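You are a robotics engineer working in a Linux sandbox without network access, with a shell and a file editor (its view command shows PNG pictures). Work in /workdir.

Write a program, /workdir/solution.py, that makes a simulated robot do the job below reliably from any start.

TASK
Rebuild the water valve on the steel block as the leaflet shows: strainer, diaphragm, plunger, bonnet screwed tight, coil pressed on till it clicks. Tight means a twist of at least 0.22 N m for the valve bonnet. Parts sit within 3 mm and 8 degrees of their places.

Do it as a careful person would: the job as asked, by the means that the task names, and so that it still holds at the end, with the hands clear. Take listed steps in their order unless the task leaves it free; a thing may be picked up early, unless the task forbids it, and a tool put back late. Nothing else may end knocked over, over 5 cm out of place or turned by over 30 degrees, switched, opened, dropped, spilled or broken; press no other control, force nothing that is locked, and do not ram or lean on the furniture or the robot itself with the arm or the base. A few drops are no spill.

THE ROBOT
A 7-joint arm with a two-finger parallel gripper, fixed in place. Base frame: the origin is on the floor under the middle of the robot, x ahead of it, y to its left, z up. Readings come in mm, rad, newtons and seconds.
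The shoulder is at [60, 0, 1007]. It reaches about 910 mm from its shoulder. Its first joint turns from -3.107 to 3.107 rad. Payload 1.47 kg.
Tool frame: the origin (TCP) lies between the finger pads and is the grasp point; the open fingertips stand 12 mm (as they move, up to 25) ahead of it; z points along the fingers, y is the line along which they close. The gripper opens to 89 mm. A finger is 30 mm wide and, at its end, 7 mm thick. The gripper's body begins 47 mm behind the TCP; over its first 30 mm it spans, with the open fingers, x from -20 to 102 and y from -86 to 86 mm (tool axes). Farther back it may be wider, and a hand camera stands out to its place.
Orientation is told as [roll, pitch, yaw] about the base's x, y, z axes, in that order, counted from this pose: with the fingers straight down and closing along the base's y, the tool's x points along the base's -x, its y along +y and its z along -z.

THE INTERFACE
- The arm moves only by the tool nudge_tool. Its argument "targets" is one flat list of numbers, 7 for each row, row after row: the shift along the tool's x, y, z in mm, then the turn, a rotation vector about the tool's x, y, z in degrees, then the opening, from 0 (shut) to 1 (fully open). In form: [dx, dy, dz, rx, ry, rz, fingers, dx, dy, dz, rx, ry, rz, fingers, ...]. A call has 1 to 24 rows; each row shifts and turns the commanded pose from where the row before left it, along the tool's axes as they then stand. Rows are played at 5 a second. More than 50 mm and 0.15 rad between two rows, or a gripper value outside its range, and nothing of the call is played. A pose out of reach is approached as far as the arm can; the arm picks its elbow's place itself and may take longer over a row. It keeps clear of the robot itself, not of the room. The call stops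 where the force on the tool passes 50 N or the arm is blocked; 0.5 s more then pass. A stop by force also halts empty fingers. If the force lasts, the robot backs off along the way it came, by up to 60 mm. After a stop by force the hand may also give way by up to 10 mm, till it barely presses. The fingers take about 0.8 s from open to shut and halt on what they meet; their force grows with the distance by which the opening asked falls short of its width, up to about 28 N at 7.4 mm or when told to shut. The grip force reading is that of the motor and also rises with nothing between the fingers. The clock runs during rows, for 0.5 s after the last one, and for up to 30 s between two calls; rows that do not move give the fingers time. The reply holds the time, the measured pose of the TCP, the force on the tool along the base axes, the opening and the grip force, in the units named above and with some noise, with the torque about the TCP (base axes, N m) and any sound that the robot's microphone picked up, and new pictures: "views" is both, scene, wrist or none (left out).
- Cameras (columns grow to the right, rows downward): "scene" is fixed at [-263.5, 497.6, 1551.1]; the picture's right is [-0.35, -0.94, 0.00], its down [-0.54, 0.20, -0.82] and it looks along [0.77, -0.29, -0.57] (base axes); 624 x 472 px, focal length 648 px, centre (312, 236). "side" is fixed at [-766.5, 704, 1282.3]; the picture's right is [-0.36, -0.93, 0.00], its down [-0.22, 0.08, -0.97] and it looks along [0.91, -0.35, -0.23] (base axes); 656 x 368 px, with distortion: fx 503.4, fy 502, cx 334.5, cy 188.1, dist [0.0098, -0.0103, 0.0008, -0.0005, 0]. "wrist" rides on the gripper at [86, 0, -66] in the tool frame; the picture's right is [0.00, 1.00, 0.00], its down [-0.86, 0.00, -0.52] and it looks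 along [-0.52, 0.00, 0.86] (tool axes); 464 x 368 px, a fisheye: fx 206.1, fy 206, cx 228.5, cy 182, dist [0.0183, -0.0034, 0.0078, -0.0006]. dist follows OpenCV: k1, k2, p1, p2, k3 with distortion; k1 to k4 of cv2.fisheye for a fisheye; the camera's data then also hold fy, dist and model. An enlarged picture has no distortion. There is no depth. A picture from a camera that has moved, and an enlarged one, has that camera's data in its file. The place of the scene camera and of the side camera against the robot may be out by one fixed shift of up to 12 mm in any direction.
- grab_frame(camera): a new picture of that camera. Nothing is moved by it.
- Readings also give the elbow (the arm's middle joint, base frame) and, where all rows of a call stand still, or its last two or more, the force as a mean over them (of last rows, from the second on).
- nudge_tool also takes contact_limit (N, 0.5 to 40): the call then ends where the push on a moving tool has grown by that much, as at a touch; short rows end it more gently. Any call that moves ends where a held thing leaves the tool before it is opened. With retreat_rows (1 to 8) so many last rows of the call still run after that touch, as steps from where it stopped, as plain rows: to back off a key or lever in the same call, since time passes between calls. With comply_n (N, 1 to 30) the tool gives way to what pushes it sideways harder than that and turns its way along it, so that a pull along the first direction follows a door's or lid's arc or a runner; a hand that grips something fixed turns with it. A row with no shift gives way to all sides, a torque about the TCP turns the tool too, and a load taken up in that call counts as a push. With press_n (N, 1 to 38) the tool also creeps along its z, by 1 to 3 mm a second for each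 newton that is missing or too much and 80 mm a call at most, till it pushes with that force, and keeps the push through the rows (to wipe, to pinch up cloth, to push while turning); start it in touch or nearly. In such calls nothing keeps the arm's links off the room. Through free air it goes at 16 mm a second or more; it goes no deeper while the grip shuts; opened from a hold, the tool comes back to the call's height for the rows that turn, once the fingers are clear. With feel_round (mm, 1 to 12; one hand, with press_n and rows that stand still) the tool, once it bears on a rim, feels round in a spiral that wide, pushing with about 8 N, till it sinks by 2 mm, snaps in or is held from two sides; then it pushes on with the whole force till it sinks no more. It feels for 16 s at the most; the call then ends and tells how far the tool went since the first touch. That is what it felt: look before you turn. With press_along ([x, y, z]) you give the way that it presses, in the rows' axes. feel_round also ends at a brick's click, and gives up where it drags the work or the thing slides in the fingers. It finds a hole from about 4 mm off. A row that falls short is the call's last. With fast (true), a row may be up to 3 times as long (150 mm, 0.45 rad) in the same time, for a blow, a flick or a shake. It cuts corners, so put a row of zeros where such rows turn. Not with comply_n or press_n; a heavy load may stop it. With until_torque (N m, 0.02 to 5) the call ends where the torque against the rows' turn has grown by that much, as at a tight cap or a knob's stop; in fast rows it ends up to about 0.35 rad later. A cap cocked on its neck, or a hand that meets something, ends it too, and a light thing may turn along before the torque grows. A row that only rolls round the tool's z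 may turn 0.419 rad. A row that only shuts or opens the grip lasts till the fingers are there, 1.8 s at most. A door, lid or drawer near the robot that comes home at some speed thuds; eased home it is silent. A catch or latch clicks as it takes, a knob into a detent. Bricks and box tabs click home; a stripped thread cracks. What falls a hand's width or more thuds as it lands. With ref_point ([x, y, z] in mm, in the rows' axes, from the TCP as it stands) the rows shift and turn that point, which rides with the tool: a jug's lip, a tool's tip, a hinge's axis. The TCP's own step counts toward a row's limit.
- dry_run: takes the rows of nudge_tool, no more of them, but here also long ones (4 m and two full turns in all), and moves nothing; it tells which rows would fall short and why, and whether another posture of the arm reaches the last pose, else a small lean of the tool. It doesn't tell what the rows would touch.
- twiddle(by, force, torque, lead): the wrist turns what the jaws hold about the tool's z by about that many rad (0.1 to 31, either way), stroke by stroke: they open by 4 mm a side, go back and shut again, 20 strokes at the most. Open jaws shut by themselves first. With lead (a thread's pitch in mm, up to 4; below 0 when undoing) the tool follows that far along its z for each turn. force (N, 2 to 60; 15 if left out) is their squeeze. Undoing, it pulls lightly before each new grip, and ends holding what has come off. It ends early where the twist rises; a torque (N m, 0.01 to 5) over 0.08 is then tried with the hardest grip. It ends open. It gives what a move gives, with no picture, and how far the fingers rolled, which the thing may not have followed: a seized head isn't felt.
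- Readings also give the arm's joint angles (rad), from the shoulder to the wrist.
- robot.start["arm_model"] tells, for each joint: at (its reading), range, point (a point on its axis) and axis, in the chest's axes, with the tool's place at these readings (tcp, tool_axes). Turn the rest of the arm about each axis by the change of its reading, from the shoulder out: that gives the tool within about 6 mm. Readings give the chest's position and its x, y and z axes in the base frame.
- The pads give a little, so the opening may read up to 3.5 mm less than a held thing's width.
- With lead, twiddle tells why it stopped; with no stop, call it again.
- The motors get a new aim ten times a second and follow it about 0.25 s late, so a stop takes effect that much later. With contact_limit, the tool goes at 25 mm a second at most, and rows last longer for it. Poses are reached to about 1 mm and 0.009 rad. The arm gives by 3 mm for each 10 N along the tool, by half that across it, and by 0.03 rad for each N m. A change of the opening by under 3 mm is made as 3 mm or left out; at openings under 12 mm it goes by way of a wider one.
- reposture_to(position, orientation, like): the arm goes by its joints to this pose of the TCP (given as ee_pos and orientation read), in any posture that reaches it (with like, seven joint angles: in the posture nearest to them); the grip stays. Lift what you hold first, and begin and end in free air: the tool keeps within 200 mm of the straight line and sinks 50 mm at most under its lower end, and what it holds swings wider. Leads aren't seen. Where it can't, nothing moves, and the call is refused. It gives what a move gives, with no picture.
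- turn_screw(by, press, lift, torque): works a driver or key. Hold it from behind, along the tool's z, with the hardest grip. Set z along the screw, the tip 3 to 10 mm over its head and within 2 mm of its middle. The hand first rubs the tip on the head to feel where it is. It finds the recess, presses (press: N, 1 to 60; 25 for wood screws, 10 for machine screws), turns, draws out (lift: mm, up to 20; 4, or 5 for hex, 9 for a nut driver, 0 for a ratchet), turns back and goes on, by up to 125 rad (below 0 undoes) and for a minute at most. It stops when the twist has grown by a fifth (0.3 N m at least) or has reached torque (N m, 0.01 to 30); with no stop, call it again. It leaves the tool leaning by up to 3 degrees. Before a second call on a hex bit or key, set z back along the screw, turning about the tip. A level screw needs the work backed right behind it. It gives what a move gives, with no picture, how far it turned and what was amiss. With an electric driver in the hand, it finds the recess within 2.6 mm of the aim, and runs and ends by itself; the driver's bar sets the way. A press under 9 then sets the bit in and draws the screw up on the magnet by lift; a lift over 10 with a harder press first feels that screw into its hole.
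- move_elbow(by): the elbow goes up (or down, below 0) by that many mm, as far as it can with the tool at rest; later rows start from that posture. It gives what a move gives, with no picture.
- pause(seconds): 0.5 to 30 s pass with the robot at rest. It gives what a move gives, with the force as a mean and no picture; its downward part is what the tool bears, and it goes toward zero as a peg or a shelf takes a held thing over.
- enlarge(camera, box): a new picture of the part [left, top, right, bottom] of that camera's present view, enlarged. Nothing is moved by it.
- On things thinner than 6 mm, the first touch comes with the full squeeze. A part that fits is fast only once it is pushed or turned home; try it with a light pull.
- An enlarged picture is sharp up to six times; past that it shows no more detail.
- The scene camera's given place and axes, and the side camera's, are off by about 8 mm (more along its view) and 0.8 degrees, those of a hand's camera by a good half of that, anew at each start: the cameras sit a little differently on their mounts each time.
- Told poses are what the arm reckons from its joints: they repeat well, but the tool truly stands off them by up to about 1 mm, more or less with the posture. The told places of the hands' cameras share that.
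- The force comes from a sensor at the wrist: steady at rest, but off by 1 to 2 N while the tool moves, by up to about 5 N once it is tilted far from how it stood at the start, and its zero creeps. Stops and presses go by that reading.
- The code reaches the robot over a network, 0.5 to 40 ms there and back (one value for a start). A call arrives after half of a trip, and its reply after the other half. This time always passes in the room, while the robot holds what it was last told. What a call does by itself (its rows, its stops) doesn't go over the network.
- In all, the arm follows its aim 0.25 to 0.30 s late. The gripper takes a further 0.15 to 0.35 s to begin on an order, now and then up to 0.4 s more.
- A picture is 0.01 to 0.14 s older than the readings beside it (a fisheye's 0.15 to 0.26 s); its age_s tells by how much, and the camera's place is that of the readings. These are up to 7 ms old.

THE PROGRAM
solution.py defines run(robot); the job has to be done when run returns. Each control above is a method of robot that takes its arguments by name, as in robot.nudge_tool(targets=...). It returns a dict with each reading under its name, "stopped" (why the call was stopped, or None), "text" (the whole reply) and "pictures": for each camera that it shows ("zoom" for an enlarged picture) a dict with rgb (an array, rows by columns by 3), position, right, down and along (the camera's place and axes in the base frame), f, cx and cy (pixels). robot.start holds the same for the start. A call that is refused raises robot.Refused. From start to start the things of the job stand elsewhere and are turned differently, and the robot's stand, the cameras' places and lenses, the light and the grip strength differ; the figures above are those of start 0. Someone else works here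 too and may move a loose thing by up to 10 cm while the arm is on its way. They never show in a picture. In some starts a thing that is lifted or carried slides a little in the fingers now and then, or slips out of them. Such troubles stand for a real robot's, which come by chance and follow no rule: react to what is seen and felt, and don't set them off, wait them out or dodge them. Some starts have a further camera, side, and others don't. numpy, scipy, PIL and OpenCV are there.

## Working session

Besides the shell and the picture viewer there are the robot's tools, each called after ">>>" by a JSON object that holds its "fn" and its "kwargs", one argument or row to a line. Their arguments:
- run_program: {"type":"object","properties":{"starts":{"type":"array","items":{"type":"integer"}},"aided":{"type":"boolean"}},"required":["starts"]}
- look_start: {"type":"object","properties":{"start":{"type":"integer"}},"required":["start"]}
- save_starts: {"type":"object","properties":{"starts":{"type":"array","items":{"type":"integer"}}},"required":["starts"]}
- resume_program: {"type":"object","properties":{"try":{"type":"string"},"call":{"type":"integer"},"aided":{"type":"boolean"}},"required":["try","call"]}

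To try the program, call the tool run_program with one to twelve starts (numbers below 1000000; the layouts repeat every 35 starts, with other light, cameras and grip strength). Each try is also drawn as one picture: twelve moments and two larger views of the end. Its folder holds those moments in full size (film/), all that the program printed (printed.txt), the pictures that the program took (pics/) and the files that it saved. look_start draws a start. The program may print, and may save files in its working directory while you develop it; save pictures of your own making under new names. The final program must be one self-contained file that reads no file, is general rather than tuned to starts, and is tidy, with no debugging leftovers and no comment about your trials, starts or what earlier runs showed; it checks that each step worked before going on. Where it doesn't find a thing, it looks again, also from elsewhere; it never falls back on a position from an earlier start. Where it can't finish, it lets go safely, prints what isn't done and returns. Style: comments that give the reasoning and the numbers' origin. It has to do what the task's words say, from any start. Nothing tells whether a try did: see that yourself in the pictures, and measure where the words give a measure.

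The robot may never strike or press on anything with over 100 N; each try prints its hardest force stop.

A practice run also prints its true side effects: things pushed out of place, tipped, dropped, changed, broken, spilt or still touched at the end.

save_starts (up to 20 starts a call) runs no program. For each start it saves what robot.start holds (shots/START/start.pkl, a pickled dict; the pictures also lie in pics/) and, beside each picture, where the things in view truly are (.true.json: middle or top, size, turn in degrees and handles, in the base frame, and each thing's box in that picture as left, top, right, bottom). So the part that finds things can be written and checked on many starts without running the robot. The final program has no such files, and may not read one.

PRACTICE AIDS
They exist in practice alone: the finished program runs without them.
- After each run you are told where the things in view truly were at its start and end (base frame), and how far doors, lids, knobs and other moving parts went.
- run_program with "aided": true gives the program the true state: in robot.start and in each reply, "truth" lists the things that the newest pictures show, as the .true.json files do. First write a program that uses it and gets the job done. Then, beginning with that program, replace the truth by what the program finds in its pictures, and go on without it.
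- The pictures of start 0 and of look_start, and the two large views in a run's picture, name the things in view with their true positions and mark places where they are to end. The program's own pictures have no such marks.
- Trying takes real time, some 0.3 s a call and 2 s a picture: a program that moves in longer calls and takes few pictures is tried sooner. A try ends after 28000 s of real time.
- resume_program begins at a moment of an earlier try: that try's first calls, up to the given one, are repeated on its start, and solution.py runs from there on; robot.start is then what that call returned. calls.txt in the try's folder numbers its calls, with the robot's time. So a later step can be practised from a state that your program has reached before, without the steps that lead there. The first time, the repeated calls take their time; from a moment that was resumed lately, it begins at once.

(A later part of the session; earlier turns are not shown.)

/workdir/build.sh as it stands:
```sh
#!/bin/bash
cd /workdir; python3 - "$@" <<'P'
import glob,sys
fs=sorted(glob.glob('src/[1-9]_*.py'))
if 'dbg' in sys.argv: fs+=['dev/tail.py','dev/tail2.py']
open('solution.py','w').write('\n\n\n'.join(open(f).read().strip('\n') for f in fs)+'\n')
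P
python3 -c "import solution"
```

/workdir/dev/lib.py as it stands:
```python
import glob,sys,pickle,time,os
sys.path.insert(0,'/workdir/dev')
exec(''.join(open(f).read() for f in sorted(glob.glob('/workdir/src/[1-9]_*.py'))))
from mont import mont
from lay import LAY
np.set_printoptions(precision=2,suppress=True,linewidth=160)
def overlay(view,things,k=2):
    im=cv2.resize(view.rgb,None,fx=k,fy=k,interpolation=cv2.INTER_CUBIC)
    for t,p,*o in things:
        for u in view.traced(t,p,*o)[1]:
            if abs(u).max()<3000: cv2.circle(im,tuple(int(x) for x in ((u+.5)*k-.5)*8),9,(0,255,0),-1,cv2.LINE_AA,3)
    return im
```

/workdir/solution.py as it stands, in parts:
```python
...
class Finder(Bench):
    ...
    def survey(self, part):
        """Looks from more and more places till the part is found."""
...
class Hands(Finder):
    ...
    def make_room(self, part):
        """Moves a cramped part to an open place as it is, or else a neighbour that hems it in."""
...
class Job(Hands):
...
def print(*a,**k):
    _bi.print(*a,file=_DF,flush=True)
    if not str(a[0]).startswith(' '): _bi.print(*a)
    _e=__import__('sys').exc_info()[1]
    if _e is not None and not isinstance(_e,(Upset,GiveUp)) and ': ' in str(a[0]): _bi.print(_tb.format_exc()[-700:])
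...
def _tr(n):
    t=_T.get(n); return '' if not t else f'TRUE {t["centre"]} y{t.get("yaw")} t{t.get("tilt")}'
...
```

```bash
cd /workdir; cat src/8_*.py; head -50 runs/034_start95/dbg.txt
```

```text
# ---------------------------------------------------------------- the job

TIGHT_AT, PITCH = 43.7, 2.3  # the bonnet's base over the table when it is home, and its thread
TWIST = 0.3  # N m: a third more than the 0.22 asked; the pads slip at about twice this
RIBS = 20
STRIDE = 0.13  # rad a row, of the 0.15 allowed
CLICKED_AT = 66.5  # the coil's base once its clip has taken
# How far a tab or terminal may be turned, of the task's 8 degrees. Later steps and measuring each add about 1.
TURN_AT_FIRST, TURN_AT_LAST = 4 * DEG, 7 * DEG
ATTEMPTS = 10


class Job(Hands):
    def insert(self, part):
        """Lowers the held part into its seat, by sight and then by feel, and lets go."""
        arm = self.arm
        rise = part.mouth + HOVER - part.seat[2, 3]

        def pose_at(height, spin):
            return self.body.pose @ part.seat @ shift(z=height) @ turn(z=spin) @ inv(self.in_hand)

        def off_seat():
            return inv(self.body.pose @ part.seat) @ arm.tool @ self.in_hand

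        def line_up():
            for spin in self.placings(part, self.in_hand):
                if self.travel(pose_at(rise, spin)):
                    return spin
            raise Upset(f"there is no clear way to the valve with the {part.name}")

        self.see_in_hand()
        spin = line_up()
        # The seats forgive about 1 mm. A part that catches although it seems in line is tried a little
        # to each side: first along the tool's x, in which the camera is least sure.
        for offset in (0, 0), (0, 0), (1.3, 0), (-1.3, 0), (0, 1.1), (0, -1.1):
            for _ in range(3):
                self.see_in_hand()
                self.track_body()
                off = off_seat()
                if norm(off[:2, 3]) < 3 and tilt_of(off) < 2 * DEG and off[2, 3] > rise - HOVER + 3:
                    break
                spin = line_up()
            if self.clearance([pose_at(0, spin)], arm.width)[0] < 0:
                raise Upset(f"the {part.name} has slid too far in the fingers")
            aside = shift(*arm.tool[:2, :2] @ offset)
            arm.feel(*[aside @ arm.corrected(pose_at(height, spin)) for height in (rise - HOVER + 2, -3)], force=4)
            if off_seat()[2, 3] < (part.rim - part.seat[2, 3]) / 2:
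                return self.let_go()
            self.lift()
        raise Upset(f"the {part.name} does not go in")

    def install(self, part):
        """Fetches a part, puts it in and makes sure that it is there."""
        if part in self.fitted:
            return
        if not (self.near_valve(part) and self.seated(part, part.seat, TURN_AT_FIRST)):
            if part.pose is None or not self.near_valve(part):
                self.survey(part)
            self.fetch(part)
            self.arm.heard = ""
            self.insert(part)
            if not self.seated(part, part.seat, TURN_AT_FIRST):
                raise Upset(f"the {part.name} does not sit right")
        self.fitted.append(part)
        self.lost_at = None

    def near_valve(self, part):
        place = self.lost_at if part.pose is None else part.middle()
        return place is not None and norm((place - (self.body.pose @ part.seat)[:3, 3])[:2]) < 25

    def arc(self, bonnet):
        """The longest run of grips round the bonnet, clockwise, that are in reach and clear all the way down."""
        best, opening = [], bonnet.grip[0] + 14
        outward = heading(bonnet.pose[:3, 3] - self.arm.joints.shoulder) - heading(self.body.pose[:3, 0])
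        for lean in LEANS:
            grips = []
            for roll in np.arange(-2.6, 2.61, STRIDE):
                grip = top_grip(bonnet, outward - np.pi - roll, lean)
                ends = [self.body.pose @ shift(CHAMBER_X, 0, z) @ grip for z in (TIGHT_AT, bonnet.seat[2, 3] + 14)]
                clear = self.clearance(ends, opening, bonnet).min() > 4
                grips = grips + [grip] if clear and all(self.reachable(pose) for pose in ends) else []
                best = grips if len(grips) > len(best) else best
            if len(best) > 15:
                break
        if len(best) < 5:
            raise Upset("there is no room to turn the bonnet")
        return best

    def read_bonnet(self, bonnet):
        """The bonnet's height in the body's frame, and the turn of its ribs within their spacing."""
        self.track_body()
        view = self.arm.zoom(bonnet.middle(), bonnet.size + 6)
        axis = self.body.pose @ shift(CHAMBER_X)
        guesses = [axis @ shift(z=bonnet.pose[2, 3] - self.table + dz) for dz in (0, -1.5, 1.5)]
        tries = [fit([view], bonnet, guess, [.15, .15, 2, .004, .004, 0], 1.5) for guess in guesses]
        pose, share = max(tries, key=lambda entry: entry[1])
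        if share < SEEN:
            if bonnet.pose[2, 3] > self.table + bonnet.seat[2, 3] - 1:  # the thread has not taken: put it on anew
                self.fitted.remove(bonnet)
            raise Upset("the bonnet does not sit square on the valve")
        bonnet.pose = pose
        angles = heading(carry(inv(axis), view.eye)) + np.linspace(-1, 1, 120) * 2 * np.pi / RIBS * 2
        wall = np.array([np.c_[23 * np.cos(angles), 23 * np.sin(angles), z + 0 * angles] for z in range(5, 16, 2)])
        pixels = view.project(carry(bonnet.pose, wall)).astype(np.float32)
        shade = cv2.remap(view.rgb.mean(2).astype(np.float32), pixels, None, cv2.INTER_LINEAR).mean(0)
        ribs = np.angle(np.sum(np.gradient(shade) * np.hanning(len(shade)) * np.exp(1j * RIBS * angles))) / RIBS
        return bonnet.pose[2, 3] - self.table, ribs

    def bears_twist(self, poses, zero):
        """Winds the wrist on pose by pose till the twist stands above TWIST, and still does after a rest."""
        arm = self.arm
        for pose in poses:
            arm.play([pose])
            if arm.torque[2] - zero > TWIST:
                arm.play([pose] * 2)
                if arm.torque[2] - zero > TWIST:
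                    return True
        return False

    def screw_down(self, bonnet):
        """Turns the bonnet home stroke by stroke.

        Ribs snatching at the pads also make the torque jump, so one reading proves nothing. It is
        tight once it is down and, in a fresh grip, bears the twist at rest while its ribs stay put.
        """
        self.install(bonnet)
        arm, width, grips = self.arm, bonnet.grip[0], self.arc(bonnet)

        def pose_at(angle, height):
            return self.body.pose @ shift(CHAMBER_X, 0, height) @ turn(z=-angle) @ grips[0]

        arm.set_opening(width + 14)
        if not self.travel(self.drawn_in(self.standing_off(bonnet, pose_at(0, bonnet.pose[2, 3] - self.table)))):
            raise Upset("there is no clear way to the bonnet")
        height, _ = self.read_bonnet(bonnet)
        if arm.feel(*[arm.corrected(pose_at(0, height + z)) for z in (14, 0)], force=5, step=3):
            raise Upset("the fingers met something beside the bonnet")
        arm.move([arm.aim])
        height, ribs = self.read_bonnet(bonnet)
        stopped = None
        for _ in range(30):
            # Briskly down to 0.7 mm short of home, as the height is good to half that; then slowly.
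            room, free = STRIDE * (len(grips) - 1), (height - TIGHT_AT - 0.7) / PITCH * 2 * np.pi
            brisk = free > 0.4 and not (stopped and height < TIGHT_AT + 1.5)
            angles = np.arange(0, min(room, free), STRIDE) if brisk else np.arange(0, min(room, 2.5), 0.03)
            heights, zero = height - PITCH * angles / (2 * np.pi), arm.torque[2]
            # Till the thread has taken, it is pressed on lightly: 1 mm of the arm's give is 2 to 3 N.
            press = 1.0 if height > bonnet.seat[2, 3] - 1 else 0.0
            poses = [arm.corrected(pose_at(angle, z - press)) for angle, z in zip(angles, heights)]
            self.shut_on(bonnet, width)
            stopped = arm.play(poses[1:], until_torque=2 * TWIST if brisk else TWIST)
            # From the first resistance to tight it takes up to 70 degrees; half of that is tried in one grip.
            bore_it = stopped and not brisk and self.bears_twist(poses[arm.got_to(poses) + 1:][:20], zero)
            done = arm.got_to(poses)
            arm.set_opening(width + 14)
            bonnet.pose = shift(z=heights[done] - height) @ bonnet.pose
            back = np.linspace(angles[done], 0, int(angles[done] / STRIDE) + 2)
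            arm.move([arm.corrected(pose_at(angle, heights[done])) for angle in back])
            before, (height, ribs) = ribs, self.read_bonnet(bonnet)
            # Within one rib's spacing, the ribs tell how far it went.
            stood = angles[done] < 15 * DEG and abs(wrap(ribs - before, 2 * np.pi / RIBS)) < 3 * DEG
            if bore_it and stood and height < TIGHT_AT + 1.5:
                return arm.back_off(stand_off(bonnet, inv(grips[0])))
        raise Upset("the bonnet does not come tight")

    def clicked(self):
        """Whether the clip was heard since the last part was put on."""
        return "snap" in self.arm.heard or "click" in self.arm.heard

    def press_home(self, coil):
        """Presses on the coil's top, a fingertip each side of the bonnet's tube, till its clip takes.

        The grip alone would slide at 16 N, and the clip needs about 20.
        """
        self.install(coil)
        if self.clicked():
            return
        arm, opening = self.arm, 18.5
        arm.set_opening(opening)
        top = self.body.pose @ coil.seat @ shift(z=coil.height)
        # Leaning, the fingertips bear with their lower edge, so that edge goes over the middle.
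        poses = [top @ turn(z=spin) @ pose_of((0, 0, 0), FINGERS_DOWN) @ turn(y=lean)
                 @ shift(PAD_HALF * np.sign(lean), 0, -fingertip(opening)) for lean in LEANS for spin in circle(12)]
        poses.sort(key=lambda pose: 10 * tilt_of(pose @ turn(y=np.pi)) + norm(rotvec(inv(arm.aim) @ pose)))
        pose = next((p for p in poses if self.reachable(p) and self.travel(shift(z=14) @ p)), None)
        if pose is None:
            raise Upset("there is no clear way to the top of the coil")
        before = self.body.pose
        self.track_body()
        pose = arm.corrected(self.body.pose @ inv(before) @ pose)
        touched = arm.feel(shift(z=8) @ pose, shift(z=-6) @ pose, force=4)
        if not touched or arm.tool[2, 3] > pose[2, 3] + 2.5:
            raise Upset("the fingers did not land on the coil")
        landed = arm.aim
        for force in 26, 36:  # each push counts from a slack arm; arm and fingers give by under 1 mm a newton
            arm.feel(shift(z=-0.9 * force) @ landed, force=force, step=1)
            arm.move(between(arm.aim, shift(z=3) @ landed, 8))
            if self.clicked():
                return arm.move(between(arm.aim, shift(z=25) @ pose, 8))
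        self.fitted.remove(coil)  # how it sits is looked at again before another push
        raise Upset("the coil has not clicked")

    def check_result(self):
        """A last look at the two parts that still show."""
        strainer, coil = self.parts[0], self.parts[-1]
        self.install(strainer)
        if not self.seated(strainer, strainer.seat, TURN_AT_LAST):
            self.fitted.remove(strainer)
            raise Upset("the strainer does not sit right")
        known = coil.pose
        if not self.seated(coil, shift(CHAMBER_X, 0, CLICKED_AT), TURN_AT_LAST):
            coil.pose = known
            raise Upset("the coil does not sit right")

    def stand_clear(self):
        self.arm.set_opening(self.arm.width + 14)
        self.arm.back_off(50)
        self.arm.raise_elbow()

    def recover(self):
        """Ends with the hand empty and clear, and with the valve's place known."""
        if self.held:
            self.arm.play([self.arm.aim] * 6)  # fingers that have lost their hold need time to shut
            if not self.holding():
                self.let_go_by_feel()
        if self.held:
            self.lift()
        else:
            self.stand_clear()
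        if self.valve_lost:
            self.refind_body()
        if self.held:
            with suppress(Upset):  # unseen, it still goes down by feel
                self.see_in_hand()
            self.put_down(self.upright_holds(), self.free_spots(self.taken_from))

    def rebuild(self):
        bonnet, coil = self.parts[3:]
        self.to_do = [("find the valve and the parts", self.get_bearings)]
        self.to_do += [(f"fit the {part.name}", partial(self.install, part)) for part in self.parts[:4]]
        self.to_do += [("screw the bonnet tight", partial(self.screw_down, bonnet)),
                       ("fit the coil", partial(self.install, coil)),
                       ("press the coil home", partial(self.press_home, coil)),
                       ("check the result", self.check_result),
                       ("take the hand away", self.stand_clear)]
        while self.to_do:
            name, step = self.to_do[0]
            for attempt in range(ATTEMPTS):
                try:
                    if attempt:
                        self.recover()
                    step()
                    break
                except GiveUp:
                    raise
                except Exception as trouble:  # an upset, a refused call or a fit with no solution: look afresh
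                    print(f"{name}: {trouble}")
            else:
                raise GiveUp(f"{ATTEMPTS} attempts to {name} failed")
            self.to_do.pop(0)

    def let_go_safely(self):
        """Sets down what is held, if need be on whatever lies below, and stands clear."""
        self.valve_lost = False
        with suppress(Exception):
            return self.recover()
        with suppress(Exception):
            if self.held:
                self.let_go_by_feel()
            self.stand_clear()


def run(robot):
    job = Job(robot)
    try:
        job.rebuild()
        print("The valve is rebuilt.")
    except GiveUp as reason:
        job.let_go_safely()
        print(f"Stopped: {reason}. Not done: {', '.join(name for name, _ in job.to_do)}.")
  [274s pic 0 cpu 0.1] locate_board [364.16 350.19 734.02] y83.6 t0.0TRUE [366.0, 342.0, 757.0] y-96.0 t0
  [288s pic 4 cpu 0.7] map_obstacles [514.29 515.28 731.12] y-87.8 t57.1 w420 clutter 0 TRUE [618.0, 525.0, 883.0] y-86.0 t0
  [300s pic 5 cpu 9.7] find_body [317.72 558.14 737.34] y73.1 t0.0TRUE [311.0, 561.0, 778.0] y74.0 t0
  [323s pic 11 cpu 1.4] calibrate [311.14 561.13 749.3 ] y73.5 t0.0 mend [  0.78   1.61 -14.12] [ 0.18 -0.1  -0.5 ]
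  [323s pic 11 cpu 0.6] map_obstacles [522.84 520.59 749.3 ] y-87.5 t58.6 w441 clutter 0 TRUE [618.0, 525.0, 883.0] y-86.0 t0
  [326s pic 13 cpu 0.7] measure coil 0.78 err [-0.69 -0.79 -1.26] y-123.2/-123.0 t2.1/2
  [326s pic 13 cpu 1.3] hunt coil err [-0.69 -0.79 -1.26] y-123.2/-123.0 t2.1/2
  [326s pic 14 cpu 0.2] measure bonnet 0.21 err [-9.18  0.33  8.26] y0.0/58.0 t0.4/106
  [326s pic 15 cpu 0.2] measure bonnet 0.32 err [ 3.48 -3.91  0.5 ] y102.8/58.0 t95.4/106
  [326s pic 16 cpu 0.2] measure bonnet 0.22 err [ 0.84 13.56  3.73] y26.5/58.0 t88.3/106
  [326s pic 17 cpu 0.2] measure bonnet 0.83 err [-1.02 -1.91  1.29] y-173.4/58.0 t106.0/106
  [326s pic 17 cpu 22.4] hunt bonnet err [-1.02 -1.91  1.29] y-173.4/58.0 t106.0/106
  [326s pic 17 cpu 23.8] survey bonnet 
  [368s pic 18 cpu 0.1] measure bonnet 0.80 err [-1.52 -0.51  0.41] y-175.8/58.0 t106.3/106
  [375s pic 18 cpu 0.3] take bonnet w44.4 tilt 0 q7 -2.22
  [375s pic 19 cpu 0.3] see_in_hand [0.77, 0.58, 0.58] w44.4 in_hand [26.85 -0.11 14.63] sl-105.5 seat [-131.84 -209.62    1.12] err [-0.65 -0.22 -0.02] y-175.1/58.0 t105.4/106 TH[-0.69  0.32 22.1 ]
      [389] nudge_tool stopped: stopped in row 16: the force on the tool changed by as much as was ask F=[-0.1, 0.0, 0.8] T=[-0.05, -0.02, 0.02]
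  [393s pic 19 cpu 1.8] put_down tilt 0
  [393s pic 19 cpu 7.5] make_room bonnet 
  [396s pic 21 cpu 0.2] measure bonnet 0.42 err [ 0.96 -0.97  2.01] y-170.8/53.0 t105.8/113
  [396s pic 22 cpu 0.2] measure bonnet 0.22 err [ 183.99 -161.25    2.33] y0.0/53.0 t0.7/113
  [396s pic 23 cpu 0.2] measure bonnet 0.23 err [-13.05   2.13  10.33] y0.1/53.0 t0.1/113
  [396s pic 24 cpu 0.1] measure bonnet 0.85 err [-0.8  -0.36 -0.01] y-172.6/53.0 t112.6/113
  [396s pic 24 cpu 19.5] hunt bonnet err [-0.8  -0.36 -0.01] y-172.6/53.0 t112.6/113
  [396s pic 24 cpu 19.8] survey bonnet 
  [425s pic 25 cpu 0.1] measure bonnet 0.82 err [-0.13 -0.17 -0.14] y-170.0/53.0 t112.6/113
  [433s pic 27 cpu 0.1] measure bonnet 0.85 err [-0.6   0.34 -0.22] y-171.7/53.0 t113.0/113
    stance bonnet 0.86 rise 0.1 lean 0.3 err [-0.11  0.01 -0.13] y-175.9/53.0 t112.8/113
  [438s pic 27 cpu 0.6] take bonnet w14.8 tilt 40 q7 0.46
  [438s pic 28 cpu 0.3] see_in_hand [0.75, 0.77, 0.77] w14.8 in_hand [-37.53   0.06  34.15] sl73.1 seat [-208.93  -85.04    3.41] err [-1.06 -0.26 -0.18] y-171.7/53.0 t112.9/112 TH[-10.14  -0.62  25.25]
      [455] nudge_tool stopped: stopped in row 16: the force on the tool changed by as much as was ask F=[0.4, 0.0, 0.7] T=[0.03, 0.04, 0.01]
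  [458s pic 28 cpu 2.3] put_down tilt 62
  [464s pic 29 cpu 0.2] survey bonnet 
  [470s pic 30 cpu 0.1] measure bonnet 0.67 err [-0.32 -1.07 -0.74] y-37.3/106.0 t0.1/0
  [477s pic 32 cpu 0.1] measure bonnet 0.71 err [ 0.15 -0.89 -0.69] y-37.1/106.0 t0.1/0
    stance bonnet 0.77 rise 0.5 lean 0.1 err [-0.12 -1.14 -0.19] y-37.4/106.0 t0.2/0
  [486s pic 32 cpu 0.5] take bonnet w45.6 tilt 0 q7 2.39
  [486s pic 32 cpu 32.4] fetch bonnet 
  [486s pic 33 cpu 0.3] see_in_hand [0.71, 0.71, 0.71] w45.6 in_hand [-0.1  -0.45 31.2 ] sl-0.1 seat [-208.09 -110.12  -24.99] err [ 0.48 -0.35 -0.69] y-37.1/106.0 t0.2/0 TH[-0.42 -0.04  2.5 ]
  [493s pic 34 cpu 0.3] see_in_hand [0.67, 0.66, 0.65] w45.2 in_hand [-0.29 -0.44 31.48] sl0.0 seat [ 0.34 -0.59 41.33] err [ 0.32 -0.49 -0.37] y-46.8/92.0 t0.3/0 TH[-0.66 -0.08  3.1 ]
  [493s pic 35 cpu 0.1] track_body 0.88 [311.64 560.89 749.3 ] y73.5 t0.0
      [499] nudge_tool stopped: stopped in row 24: the force on the tool changed by as much as was ask F=[-0.5, 0.2, 0.8] T=[-0.02, -0.03, 0.0]
  [503s pic 35 cpu 0.9] insert bonnet tilt 0 q7 2.86
  [505s pic 36 cpu 0.0] track_body 0.89 [310.9  561.08 749.3 ] y73.3 t0.0
  [507s pic 38 cpu 0.1] track_body 0.79 [311.35 561.19 749.3 ] y73.3 t0.0
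  [507s pic 39 cpu 0.4] seated bonnet True [0.87, 0.85, 0.61] [ 0.12 -0.22 -0.35] y-1.3 t0.2 err [ 0.31 -0.51 -1.05] y72.0/92.0 t0.2/0
  [507s pic 39 cpu 0.3] arc bonnet 41
  [521s pic 40 cpu 0.0] track_body 0.87 [311.55 560.91 749.3 ] y73.4 t0.0
  [521s pic 41 cpu 0.1] read_bonnet bonnet z 51.51 ribs -0.5 sh 0.84 TRUE [317.0, 581.0, 829.0] y92.0 t0 body y74.0
  [527s pic 42 cpu 0.0] track_body 0.82 [311.45 560.96 749.3 ] y73.4 t0.0
```

```bash
cd /workdir; ./build.sh dbg; cat dev/hook_topple.py | head -60; cd dev; (time timeout 550 python3 -u mock.py 22 25 28) 2>&1 | tail -30
```

```text
_inst=Job.install; _once=set()
def _lay(self,part,case):
    self.survey(part)
    if not stands(part): return
    grips=[(p,w) for p,w in self.top_grips(part) if part.name!='diaphragm' or (inv(p)@part.pose)[0,2]<-.35]
    if part.name=='coil': grips=[(p,w) for p,w in grips if ((inv(p)@part.pose)[0,1]>0)==(case==1)]
    if self.grab(part,grips):
        self.see_in_hand()
        self.handy=lambda p:False; g=self.ground; self.ground=lambda p:g(p)+(12 if part.name!='coil' else 0)
        try: self.put_down([pose_of((0,0,0),FINGERS_DOWN)@turn(y=a*DEG) for a in (62,56,50)],self.free_spots())
        finally: del self.handy,self.ground
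        self.stand_clear(); at=part.middle(); self.arm.zoom(at,60)
        print('TOPPLED',part.name,case,_tr(part.name),'pic',len(_LOG))
        part.pose=None; self.lost_at=at
        if part.name=='coil' and case==2:
            self.survey(part); part.pose=part.ways_up(part.pose)[1]; part.alike=False
            try:
                if is_lying(part.pose) and self.grab(part,self.side_grips(part)):
                    self.put_down(self.upright_holds(), self.free_spots(self.taken_from))
                    self.stand_clear(); self.arm.zoom(part.middle(),60); print('FLIPPED',_tr(part.name))
            finally: part.alike=True
def _topple(self,part):
    if part.name in _TOPPLE and part.name not in _once:
        _once.add(part.name); _lay(self,part,int(abs(self.robot.start['ee_pos'][0])*10+.5)%3)
    _inst(self,part)
Job.install=_topple
_TOPPLE='diaphragm','plunger','coil'
22 done 344.0999999999913 174 37.89126944541931 ['strainer', 'diaphragm', 'plunger', 'bonnet', 'coil']
25 done 424.7999999999879 213 65.04233050346375 ['strainer', 'diaphragm', 'plunger', 'bonnet', 'coil']
28 done 417.3999999999884 211 47.760944843292236 ['strainer', 'diaphragm', 'plunger', 'bonnet', 'coil']

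real	2m31.144s
user	2m30.129s
sys	0m0.849s
```

```bash
cd /workdir; cat > dev/hook_room.py <<'E'


_inst=Job.install; _once=set()
def _room(self,part):
    if part.name not in _once:
        _once.add(part.name); self.survey(part); self.make_room(part); print('MOVED',part.name,_tr(part.name))
    _inst(self,part)
Job.install=_room
E
./build.sh dbg; cat dev/hook_room.py >> solution.py; python3 -c "import solution"; grep -n "def _tr" -A4 dev/tail*.py
```

```text
dev/tail.py:13:def _truth(r):
dev/tail.py-14-    for t in r.get('truth') or []: _T[t['name'].split()[-1]]=t
dev/tail.py-15-_last=['']
dev/tail.py-16-class _Spy:
dev/tail.py-17-    def __init__(s,r): s._r=r; s.start=r.start; s.Refused=r.Refused; s.t=0; _truth(r.start)
--
dev/tail.py:59:def _tr(n):
dev/tail.py-60-    t=_T.get(n); return '' if not t else f'TRUE {t["centre"]} y{t.get("yaw")} t{t.get("tilt")}'
dev/tail.py-61-_wrapm(Bench,'locate_board',lambda s,r:_ps(s.board.pose)+_tr('board'))
dev/tail.py-62-_wrapm(Bench,'map_obstacles',lambda s,r,*a:(f'{_ps(s.leaflet.pose@shift((s.leaflet.solids[0].low[0]+s.leaflet.solids[0].high[0])/2))} w{(s.leaflet.solids[0].high-s.leaflet.solids[0].low)[0]:.0f}' if s.leaflet else 'NO LEAFLET')+f' clutter {0 if s.clutter is None else s.clutter.n} '+_tr('leaflet'))
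dev/tail.py-63-_wrapm(Bench,'find_body',lambda s,r,*a:_ps(r)+_tr('body'))
```

>>> {"fn": "run_program", "kwargs": {
  "starts": [57,60,63,138,48,72,108,46],
  "aided": true
}}

```text
start 57: the program ran to its end; ended at 738 s after 475 calls; force stops 0; side effects: none; picture: runs/035_start57/film.png
truly, at the start (base frame, mm): water valve body middle [658.0, 166.0, 778.0], turned 176.0 degrees; inlet strainer middle [502.0, 178.0, 771.0], turned 179.0 degrees; valve diaphragm middle [458.0, 184.0, 768.0], turned -126.0 degrees; valve plunger middle [380.0, 179.0, 772.0], turned 179.0 degrees; valve bonnet middle [485.0, 116.0, 786.0], turned 179.0 degrees; solenoid coil middle [400.0, 116.0, 772.0], turned 179.0 degrees; carrot top middle [447.0, -268.0, 762.0], turned -150.0 degrees; celery stub middle [448.0, -310.0, 762.0], turned -30.0 degrees; scrap saucer middle [460.0, -290.0, 760.0], turned 0.0 degrees; lemon peel middle [485.0, -290.0, 763.0], turned 90.0 degrees; water valve leaflet middle [657.0, -71.0, 883.0], turned -174.0 degrees
truly, at the end (base frame, mm): water valve body middle [658.0, 166.0, 778.0], turned 176.0 degrees; inlet strainer middle [699.0, 163.0, 805.0], turned -3.0 degrees; valve diaphragm middle [638.0, 168.0, 804.0], turned -162.0 degrees; valve plunger middle [638.0, 168.0, 821.0], turned 107.0 degrees; valve bonnet middle [638.0, 168.0, 821.0], turned 95.0 degrees; solenoid coil middle [638.0, 165.0, 830.0], turned 176.0 degrees; water valve leaflet middle [657.0, -71.0, 883.0], turned -174.0 degrees; valve parts board middle [440.0, 144.0, 757.0], turned 179.0 degrees; carrot top middle [447.0, -268.0, 762.0], turned -150.0 degrees; lemon peel middle [485.0, -290.0, 763.0], turned 90.0 degrees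; scrap saucer middle [460.0, -290.0, 760.0], turned 0.0 degrees; dirty plate middle [715.0, 70.0, 516.0], turned 40.0 degrees; celery stub middle [448.0, -310.0, 762.0], turned -30.0 degrees
truly, parts that move: spray bottle trigger turns from 0 (shut) to 20 (open) degrees: -0 at the start, -0 to -0 on the way, -0 at the end; pizza box left lid wing turns from 90 (shut) to 0 (open) degrees: 0 at the start, 0 to 0 on the way, 0 at the end; pizza box lid flap turns from 90 (shut) to 0 (open) degrees: 0 at the start, 0 to 0 on the way, 0 at the end; pizza box lid turns from 90 (shut) to 0 (open) degrees: 0 at the start, 0 to 0 on the way, 0 at the end
MOVED [90] bonnet [485.0, 116.0, 786.0] -> [456.0, 123.0, 786.0] t0 tcp [500.8, 179.0, 844.0]
MOVED strainer TRUE [505.0, 168.0, 771.0] y180.0 t0
MOVED diaphragm TRUE [497.0, 177.0, 768.0] y-156.0 t0
MOVED plunger TRUE [494.0, 179.0, 772.0] y120.0 t0
MOVED bonnet TRUE [447.0, 160.0, 786.0] y178.0 t0
MOVED coil TRUE [446.0, 147.0, 772.0] y179.0 t0
The valve is rebuilt.
real 727.8875336647034 robot 737.5

start 60: the program ran to its end; ended at 778 s after 464 calls; force stops 0; side effects: none; picture: runs/035_start60/film.png
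truly, at the start (base frame, mm): water valve body middle [311.0, 561.0, 778.0], turned 74.0 degrees; inlet strainer middle [339.0, 407.0, 771.0], turned -96.0 degrees; valve diaphragm middle [333.0, 357.0, 768.0], turned -50.0 degrees; valve plunger middle [344.0, 314.0, 772.0], turned -32.0 degrees; valve bonnet middle [403.0, 363.0, 781.0], turned -137.0 degrees; solenoid coil middle [340.0, 262.0, 773.0], turned -126.0 degrees
truly, at the end (base frame, mm): water valve body middle [311.0, 561.0, 778.0], turned 74.0 degrees; inlet strainer middle [300.0, 521.0, 805.0], turned 74.0 degrees; valve diaphragm middle [317.0, 580.0, 804.0], turned -61.0 degrees; valve plunger middle [317.0, 581.0, 821.0], turned -39.0 degrees; valve bonnet middle [317.0, 580.0, 821.0], turned -148.0 degrees; solenoid coil middle [314.0, 581.0, 831.0], turned 73.0 degrees; valve parts board middle [366.0, 341.0, 757.0], turned -96.0 degrees; water valve leaflet middle [619.0, 524.0, 883.0], turned -86.0 degrees
truly, parts that move: pizza box lid flap turns from 90 (shut) to 0 (open) degrees: 0 at the start, 0 to 0 on the way, 0 at the end
MOVED [104] bonnet [403.0, 363.0, 781.0] -> [399.0, 365.0, 781.0] t90 tcp [397.2, 284.2, 801.1]
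MOVED [106] bonnet [399.0, 365.0, 781.0] -> [360.0, 389.0, 781.0] t90 tcp [397.1, 284.1, 801.1]
MOVED strainer TRUE [397.0, 285.0, 771.0] y-96.0 t0
MOVED [130] strainer [397.0, 285.0, 771.0] -> [397.0, 290.0, 771.0] t0 tcp [397.6, 288.3, 843.5]
MOVED [131] strainer [397.0, 290.0, 771.0] -> [392.0, 353.0, 771.0] t0 tcp [397.4, 288.7, 843.4]
fit the strainer: the strainer is not where it was
MOVED diaphragm TRUE [400.0, 303.0, 768.0] y-51.0 t0
MOVED plunger TRUE [380.0, 323.0, 772.0] y-32.0 t0
MOVED bonnet TRUE [382.0, 356.0, 780.0] y-141.0 t90
MOVED coil TRUE [365.0, 345.0, 772.0] y-121.0 t0
The valve is rebuilt.
real 722.3780937194824 robot 778.2

start 63: the program ran to its end; ended at 765 s after 476 calls; force stops 0; side effects: none; picture: runs/035_start63/film.png
truly, at the start (base frame, mm): water valve body middle [691.0, 311.0, 778.0], turned -82.0 degrees; inlet strainer middle [475.0, 149.0, 759.0], turned 20.0 degrees; valve diaphragm middle [531.0, 306.0, 768.0], turned -99.0 degrees; valve plunger middle [403.0, 312.0, 772.0], turned -158.0 degrees; valve bonnet middle [533.0, 250.0, 786.0], turned -178.0 degrees; solenoid coil middle [470.0, 296.0, 772.0], turned 62.0 degrees; water valve leaflet middle [704.0, 38.0, 883.0], turned -179.0 degrees; valve parts board middle [487.0, 277.0, 757.0], turned -178.0 degrees; carrot top middle [497.0, -168.0, 762.0], turned -150.0 degrees
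truly, at the end (base frame, mm): water valve body middle [689.0, 310.0, 778.0], turned -84.0 degrees; inlet strainer middle [684.0, 352.0, 805.0], turned -85.0 degrees; valve diaphragm middle [691.0, 290.0, 804.0], turned -90.0 degrees; valve plunger middle [691.0, 290.0, 820.0], turned -164.0 degrees; valve bonnet middle [691.0, 290.0, 821.0], turned 46.0 degrees; solenoid coil middle [694.0, 290.0, 830.0], turned -84.0 degrees; water valve leaflet middle [704.0, 38.0, 883.0], turned -179.0 degrees; valve parts board middle [487.0, 277.0, 757.0], turned -178.0 degrees; carrot top middle [497.0, -168.0, 762.0], turned -150.0 degrees; lemon peel middle [535.0, -190.0, 763.0], turned 90.0 degrees; dish sponge middle [797.0, -177.0, 766.0]; scrap saucer middle [510.0, -190.0, 760.0], turned 0.0 degrees
truly, parts that move: pizza box left lid wing turns from 90 (shut) to 0 (open) degrees: 0 at the start, 0 to 0 on the way, 0 at the end; pizza box left back ear turns from 90 (shut) to 0 (open) degrees: 0 at the start, 0 to 0 on the way, 0 at the end; pizza box lid flap turns from 90 (shut) to 0 (open) degrees: 0 at the start, 0 to 0 on the way, 0 at the end; pizza box lid turns from 90 (shut) to 0 (open) degrees: 0 at the start, 0 to 0 on the way, 0 at the end
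MOVED strainer TRUE [444.0, 242.0, 767.0] y50.0 t90
MOVED diaphragm TRUE [551.0, 312.0, 768.0] y-97.0 t0
MOVED plunger TRUE [442.0, 240.0, 772.0] y-158.0 t0
MOVED bonnet TRUE [504.0, 241.0, 786.0] y-178.0 t0
MOVED coil TRUE [491.0, 283.0, 772.0] y62.0 t0
The valve is rebuilt.
real 729.7677192687988 robot 764.8

start 138: the program ran to its end; ended at 825 s after 515 calls; force stops 0; side effects: none; picture: runs/035_start138/film.png
truly, at the start (base frame, mm): water valve body middle [631.0, 205.0, 778.0], turned -150.0 degrees; inlet strainer middle [450.0, 309.0, 771.0], turned -167.0 degrees; valve diaphragm middle [390.0, 295.0, 768.0], turned -167.0 degrees; valve plunger middle [330.0, 186.0, 772.0], turned 15.0 degrees; valve bonnet middle [423.0, 236.0, 781.0], turned 169.0 degrees; solenoid coil middle [365.0, 225.0, 772.0], turned -167.0 degrees; water valve leaflet middle [560.0, -20.0, 883.0], turned 175.0 degrees; carrot top middle [397.0, -218.0, 762.0], turned -150.0 degrees; scrap saucer middle [410.0, -240.0, 760.0], turned 0.0 degrees; lemon peel middle [435.0, -240.0, 763.0], turned 90.0 degrees; celery stub middle [398.0, -260.0, 762.0], turned -30.0 degrees; valve parts board middle [398.0, 262.0, 757.0], turned -167.0 degrees
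truly, at the end (base frame, mm): water valve body middle [629.0, 207.0, 778.0], turned -158.0 degrees; inlet strainer middle [668.0, 222.0, 805.0], turned -158.0 degrees; valve diaphragm middle [610.0, 200.0, 804.0], turned 177.0 degrees; valve plunger middle [610.0, 200.0, 820.0], turned -3.0 degrees; valve bonnet middle [610.0, 200.0, 821.0], turned 178.0 degrees; solenoid coil middle [611.0, 197.0, 830.0], turned -158.0 degrees; water valve leaflet middle [560.0, -20.0, 883.0], turned 175.0 degrees; valve parts board middle [398.0, 262.0, 757.0], turned -167.0 degrees
truly, parts that move: pizza box lid flap turns from 90 (shut) to 0 (open) degrees: 0 at the start, 0 to 0 on the way, 0 at the end; pizza box lid turns from 90 (shut) to 0 (open) degrees: 0 at the start, 0 to 0 on the way, 0 at the end; pizza box left lid wing turns from 90 (shut) to 0 (open) degrees: 0 at the start, 0 to 0 on the way, 0 at the end; spray bottle trigger turns from 0 (shut) to 20 (open) degrees: -0 at the start, -0 to -0 on the way, -0 at the end
MOVED [133] bonnet [423.0, 236.0, 781.0] -> [409.0, 219.0, 775.0] t114 tcp [457.1, 298.2, 800.3]
MOVED strainer TRUE [457.0, 300.0, 771.0] y-166.0 t0
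MOVED diaphragm TRUE [415.0, 287.0, 768.0] y-166.0 t0
MOVED plunger TRUE [424.0, 293.0, 772.0] y15.0 t0
MOVED bonnet TRUE [412.0, 299.0, 775.0] y-116.0 t114
MOVED coil TRUE [397.0, 254.0, 772.0] y-167.0 t0
press the coil home: the move was stopped (stopped in row 3: the held thing left the tool; the commanded pose is now the measured one)
The valve is rebuilt.
real 823.0769658088684 robot 825.2

start 48: the program ran to its end; ended at 769 s after 499 calls; force stops 0; side effects: none; picture: runs/035_start48/film.png
truly, at the start (base frame, mm): water valve body middle [654.0, 301.0, 778.0], turned 117.0 degrees; inlet strainer middle [443.0, 379.0, 759.0], turned -163.0 degrees; valve diaphragm middle [441.0, 303.0, 768.0], turned 178.0 degrees; valve plunger middle [352.0, 251.0, 772.0], turned 52.0 degrees; valve bonnet middle [483.0, 239.0, 786.0], turned 178.0 degrees; solenoid coil middle [398.0, 241.0, 772.0], turned 178.0 degrees; valve parts board middle [439.0, 269.0, 757.0], turned 178.0 degrees; water valve leaflet middle [651.0, 72.0, 883.0], turned -178.0 degrees; carrot top middle [447.0, -168.0, 762.0], turned -150.0 degrees
truly, at the end (base frame, mm): water valve body middle [653.0, 301.0, 778.0], turned 116.0 degrees; inlet strainer middle [671.0, 264.0, 805.0], turned 117.0 degrees; valve diaphragm middle [644.0, 320.0, 804.0], turned 174.0 degrees; valve plunger middle [644.0, 320.0, 821.0], turned 46.0 degrees; valve bonnet middle [644.0, 319.0, 821.0], turned 96.0 degrees; solenoid coil middle [641.0, 318.0, 830.0], turned 116.0 degrees; water valve leaflet middle [651.0, 72.0, 883.0], turned -178.0 degrees; valve parts board middle [439.0, 269.0, 757.0], turned 178.0 degrees; dish sponge middle [683.0, -165.0, 766.0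]; carrot top middle [447.0, -168.0, 762.0], turned -150.0 degrees
truly, parts that move: pizza box lid flap turns from 90 (shut) to 0 (open) degrees: 0 at the start, 0 to 0 on the way, 0 at the end
MOVED strainer TRUE [507.0, 303.0, 767.0] y168.0 t90
MOVED diaphragm TRUE [438.0, 294.0, 768.0] y178.0 t0
MOVED [245] diaphragm [438.0, 294.0, 768.0] -> [487.0, 304.0, 768.0] t0 tcp [441.0, 294.7, 847.5]
fit the diaphragm: the diaphragm is not where it was
MOVED plunger TRUE [436.0, 293.0, 772.0] y52.0 t0
MOVED bonnet TRUE [455.0, 273.0, 786.0] y178.0 t0
MOVED coil TRUE [445.0, 261.0, 772.0] y178.0 t0
The valve is rebuilt.
real 754.0802621841431 robot 769.1

start 72: the program ran to its end; ended at 933 s after 643 calls; force stops 0; side effects: none; picture: runs/035_start72/film.png
truly, at the start (base frame, mm): water valve body middle [614.0, 325.0, 778.0], turned 103.0 degrees; inlet strainer middle [540.0, -11.0, 763.0], turned -176.0 degrees; valve diaphragm middle [611.0, 79.0, 768.0], turned -92.0 degrees; valve plunger middle [610.0, 19.0, 772.0], turned -92.0 degrees; valve bonnet middle [674.0, 122.0, 786.0], turned -92.0 degrees; solenoid coil middle [646.0, 5.0, 772.0], turned 5.0 degrees; valve parts board middle [645.0, 78.0, 757.0], turned -92.0 degrees
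truly, at the end (base frame, mm): water valve body middle [605.0, 325.0, 778.0], turned 81.0 degrees; inlet strainer middle [598.0, 283.0, 805.0], turned 80.0 degrees; valve diaphragm middle [608.0, 344.0, 804.0], turned -81.0 degrees; valve plunger middle [608.0, 344.0, 821.0], turned -156.0 degrees; valve bonnet middle [608.0, 344.0, 822.0], turned 142.0 degrees; solenoid coil middle [646.0, 5.0, 772.0], turned 5.0 degrees; water valve leaflet middle [875.0, 277.0, 883.0], turned -87.0 degrees; valve parts board middle [645.0, 78.0, 757.0], turned -92.0 degrees
truly, parts that move: pizza box left lid wing turns from 90 (shut) to 0 (open) degrees: 0 at the start, 0 to 0 on the way, 0 at the end
fit the strainer: there is no clear way to the strainer
MOVED [91] strainer [540.0, -11.0, 763.0] -> [475.0, -17.0, 764.0] t0 tcp [535.8, -11.9, 811.9]
fit the strainer: the strainer is not where it was
fit the strainer: the move was stopped (stopped in row 8: the held thing left the tool; the commanded pose is now the measured one)
fit the strainer: the strainer is not where it was
MOVED diaphragm TRUE [620.0, 72.0, 768.0] y-64.0 t0
MOVED plunger TRUE [621.0, 74.0, 772.0] y-121.0 t0
fit the plunger: the move was stopped (stopped in row 5: the held thing left the tool; the commanded pose is now the measured one)
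fit the plunger: the move was stopped (stopped in row 4: the held thing left the tool; the commanded pose is now the measured one)
MOVED bonnet TRUE [651.0, 83.0, 786.0] y-92.0 t0
screw the bonnet tight: the valve is not where it was
Stopped: the valve on its steel block is nowhere to be seen. Not done: screw the bonnet tight, fit the coil, press the coil home, check the result, take the hand away.
real 875.2057473659515 robot 932.9

start 108: the program ran to its end; ended at 2526 s after 1338 calls; force stops 0; side effects: none; picture: runs/035_start108/film.png
truly, at the start (base frame, mm): water valve body middle [721.0, 209.0, 778.0], turned 137.0 degrees; inlet strainer middle [539.0, 317.0, 759.0], turned 1.0 degrees; valve diaphragm middle [491.0, 273.0, 768.0], turned -25.0 degrees; valve plunger middle [418.0, 237.0, 772.0], turned 79.0 degrees; valve bonnet middle [511.0, 193.0, 781.0], turned -13.0 degrees; solenoid coil middle [430.0, 189.0, 772.0], turned -27.0 degrees; valve parts board middle [488.0, 226.0, 757.0], turned 171.0 degrees
truly, at the end (base frame, mm): water valve body middle [788.0, 221.0, 778.0], turned 141.0 degrees; inlet strainer middle [463.0, 235.0, 771.0], turned -112.0 degrees; valve diaphragm middle [491.0, 273.0, 768.0], turned -25.0 degrees; valve plunger middle [418.0, 237.0, 772.0], turned 79.0 degrees; valve bonnet middle [524.0, 220.0, 781.0], turned 68.0 degrees; solenoid coil middle [430.0, 189.0, 772.0], turned -27.0 degrees; valve parts board middle [488.0, 226.0, 757.0], turned 171.0 degrees; water valve leaflet middle [693.0, -10.0, 883.0], turned 179.0 degrees
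MOVED [30] body [721.0, 209.0, 778.0] -> [788.0, 221.0, 778.0] t0 tcp [662.7, 246.9, 869.2]
find the valve and the parts: the valve is not where it was
MOVED [153] bonnet [512.0, 194.0, 781.0] -> [523.0, 217.0, 781.0] t90 tcp [547.1, 252.3, 788.1]
MOVED strainer TRUE [547.0, 253.0, 767.0] y1.0 t90
fit the strainer: there is no clear way to the strainer
fit the strainer: the strainer does not come to stand where it can be taken
fit the strainer: the strainer does not come to stand where it can be taken
fit the strainer: the strainer does not come to stand where it can be taken
fit the strainer: the strainer does not come to stand where it can be taken
fit the strainer: the strainer does not come to stand where it can be taken
fit the strainer: the strainer does not come to stand where it can be taken
fit the strainer: the strainer does not come to stand where it can be taken
fit the strainer: the strainer does not come to stand where it can be taken
fit the strainer: the strainer does not come to stand where it can be taken
Stopped: 10 attempts to fit the strainer failed. Not done: fit the strainer, fit the diaphragm, fit the plunger, fit the bonnet, screw the bonnet tight, fit the coil, press the coil home, check the result, take the hand away.
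real 2686.619497537613 robot 2526.4

start 46: the program ran to its end; ended at 747 s after 463 calls; force stops 0; side effects: none; picture: runs/035_start46/film.png
truly, at the start (base frame, mm): water valve body middle [674.0, 230.0, 778.0], turned 85.0 degrees; inlet strainer middle [557.0, 214.0, 771.0], turned 180.0 degrees; valve diaphragm middle [484.0, 184.0, 768.0], turned -135.0 degrees; valve plunger middle [490.0, 234.0, 772.0], turned 26.0 degrees; valve bonnet middle [540.0, 152.0, 786.0], turned 180.0 degrees; solenoid coil middle [416.0, 140.0, 772.0], turned -15.0 degrees; water valve leaflet middle [750.0, -76.0, 883.0], turned -178.0 degrees; carrot top middle [497.0, -268.0, 762.0], turned -150.0 degrees; scrap saucer middle [510.0, -290.0, 760.0], turned 0.0 degrees; lemon peel middle [535.0, -290.0, 763.0], turned 90.0 degrees; celery stub middle [498.0, -310.0, 762.0], turned -30.0 degrees; valve parts board middle [495.0, 180.0, 757.0], turned 180.0 degrees; dish sponge middle [762.0, -256.0, 766.0]
truly, at the end (base frame, mm): water valve body middle [674.0, 230.0, 778.0], turned 85.0 degrees; inlet strainer middle [670.0, 189.0, 805.0], turned -95.0 degrees; valve diaphragm middle [675.0, 250.0, 804.0], turned -130.0 degrees; valve plunger middle [676.0, 250.0, 821.0], turned 27.0 degrees; valve bonnet middle [675.0, 250.0, 821.0], turned 82.0 degrees; solenoid coil middle [672.0, 250.0, 830.0], turned 86.0 degrees; valve parts board middle [495.0, 180.0, 757.0], turned 180.0 degrees; water valve leaflet middle [750.0, -76.0, 883.0], turned -178.0 degrees
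truly, parts that move: pizza box left lid wing turns from 90 (shut) to 0 (open) degrees: 0 at the start, 0 to 0 on the way, 0 at the end
fit the strainer: the move was stopped (stopped in row 6: the held thing left the tool; the commanded pose is now the measured one)
MOVED [138] bonnet [540.0, 152.0, 786.0] -> [530.0, 180.0, 786.0] t0 tcp [555.4, 213.0, 843.9]
fit the strainer: the fingers met something beside the strainer
MOVED diaphragm TRUE [470.0, 164.0, 768.0] y-140.0 t0
MOVED plunger TRUE [473.0, 154.0, 772.0] y26.0 t0
MOVED bonnet TRUE [500.0, 176.0, 786.0] y180.0 t0
MOVED coil TRUE [492.0, 179.0, 772.0] y-15.0 t0
The valve is rebuilt.
real 724.897673368454 robot 747.0
```

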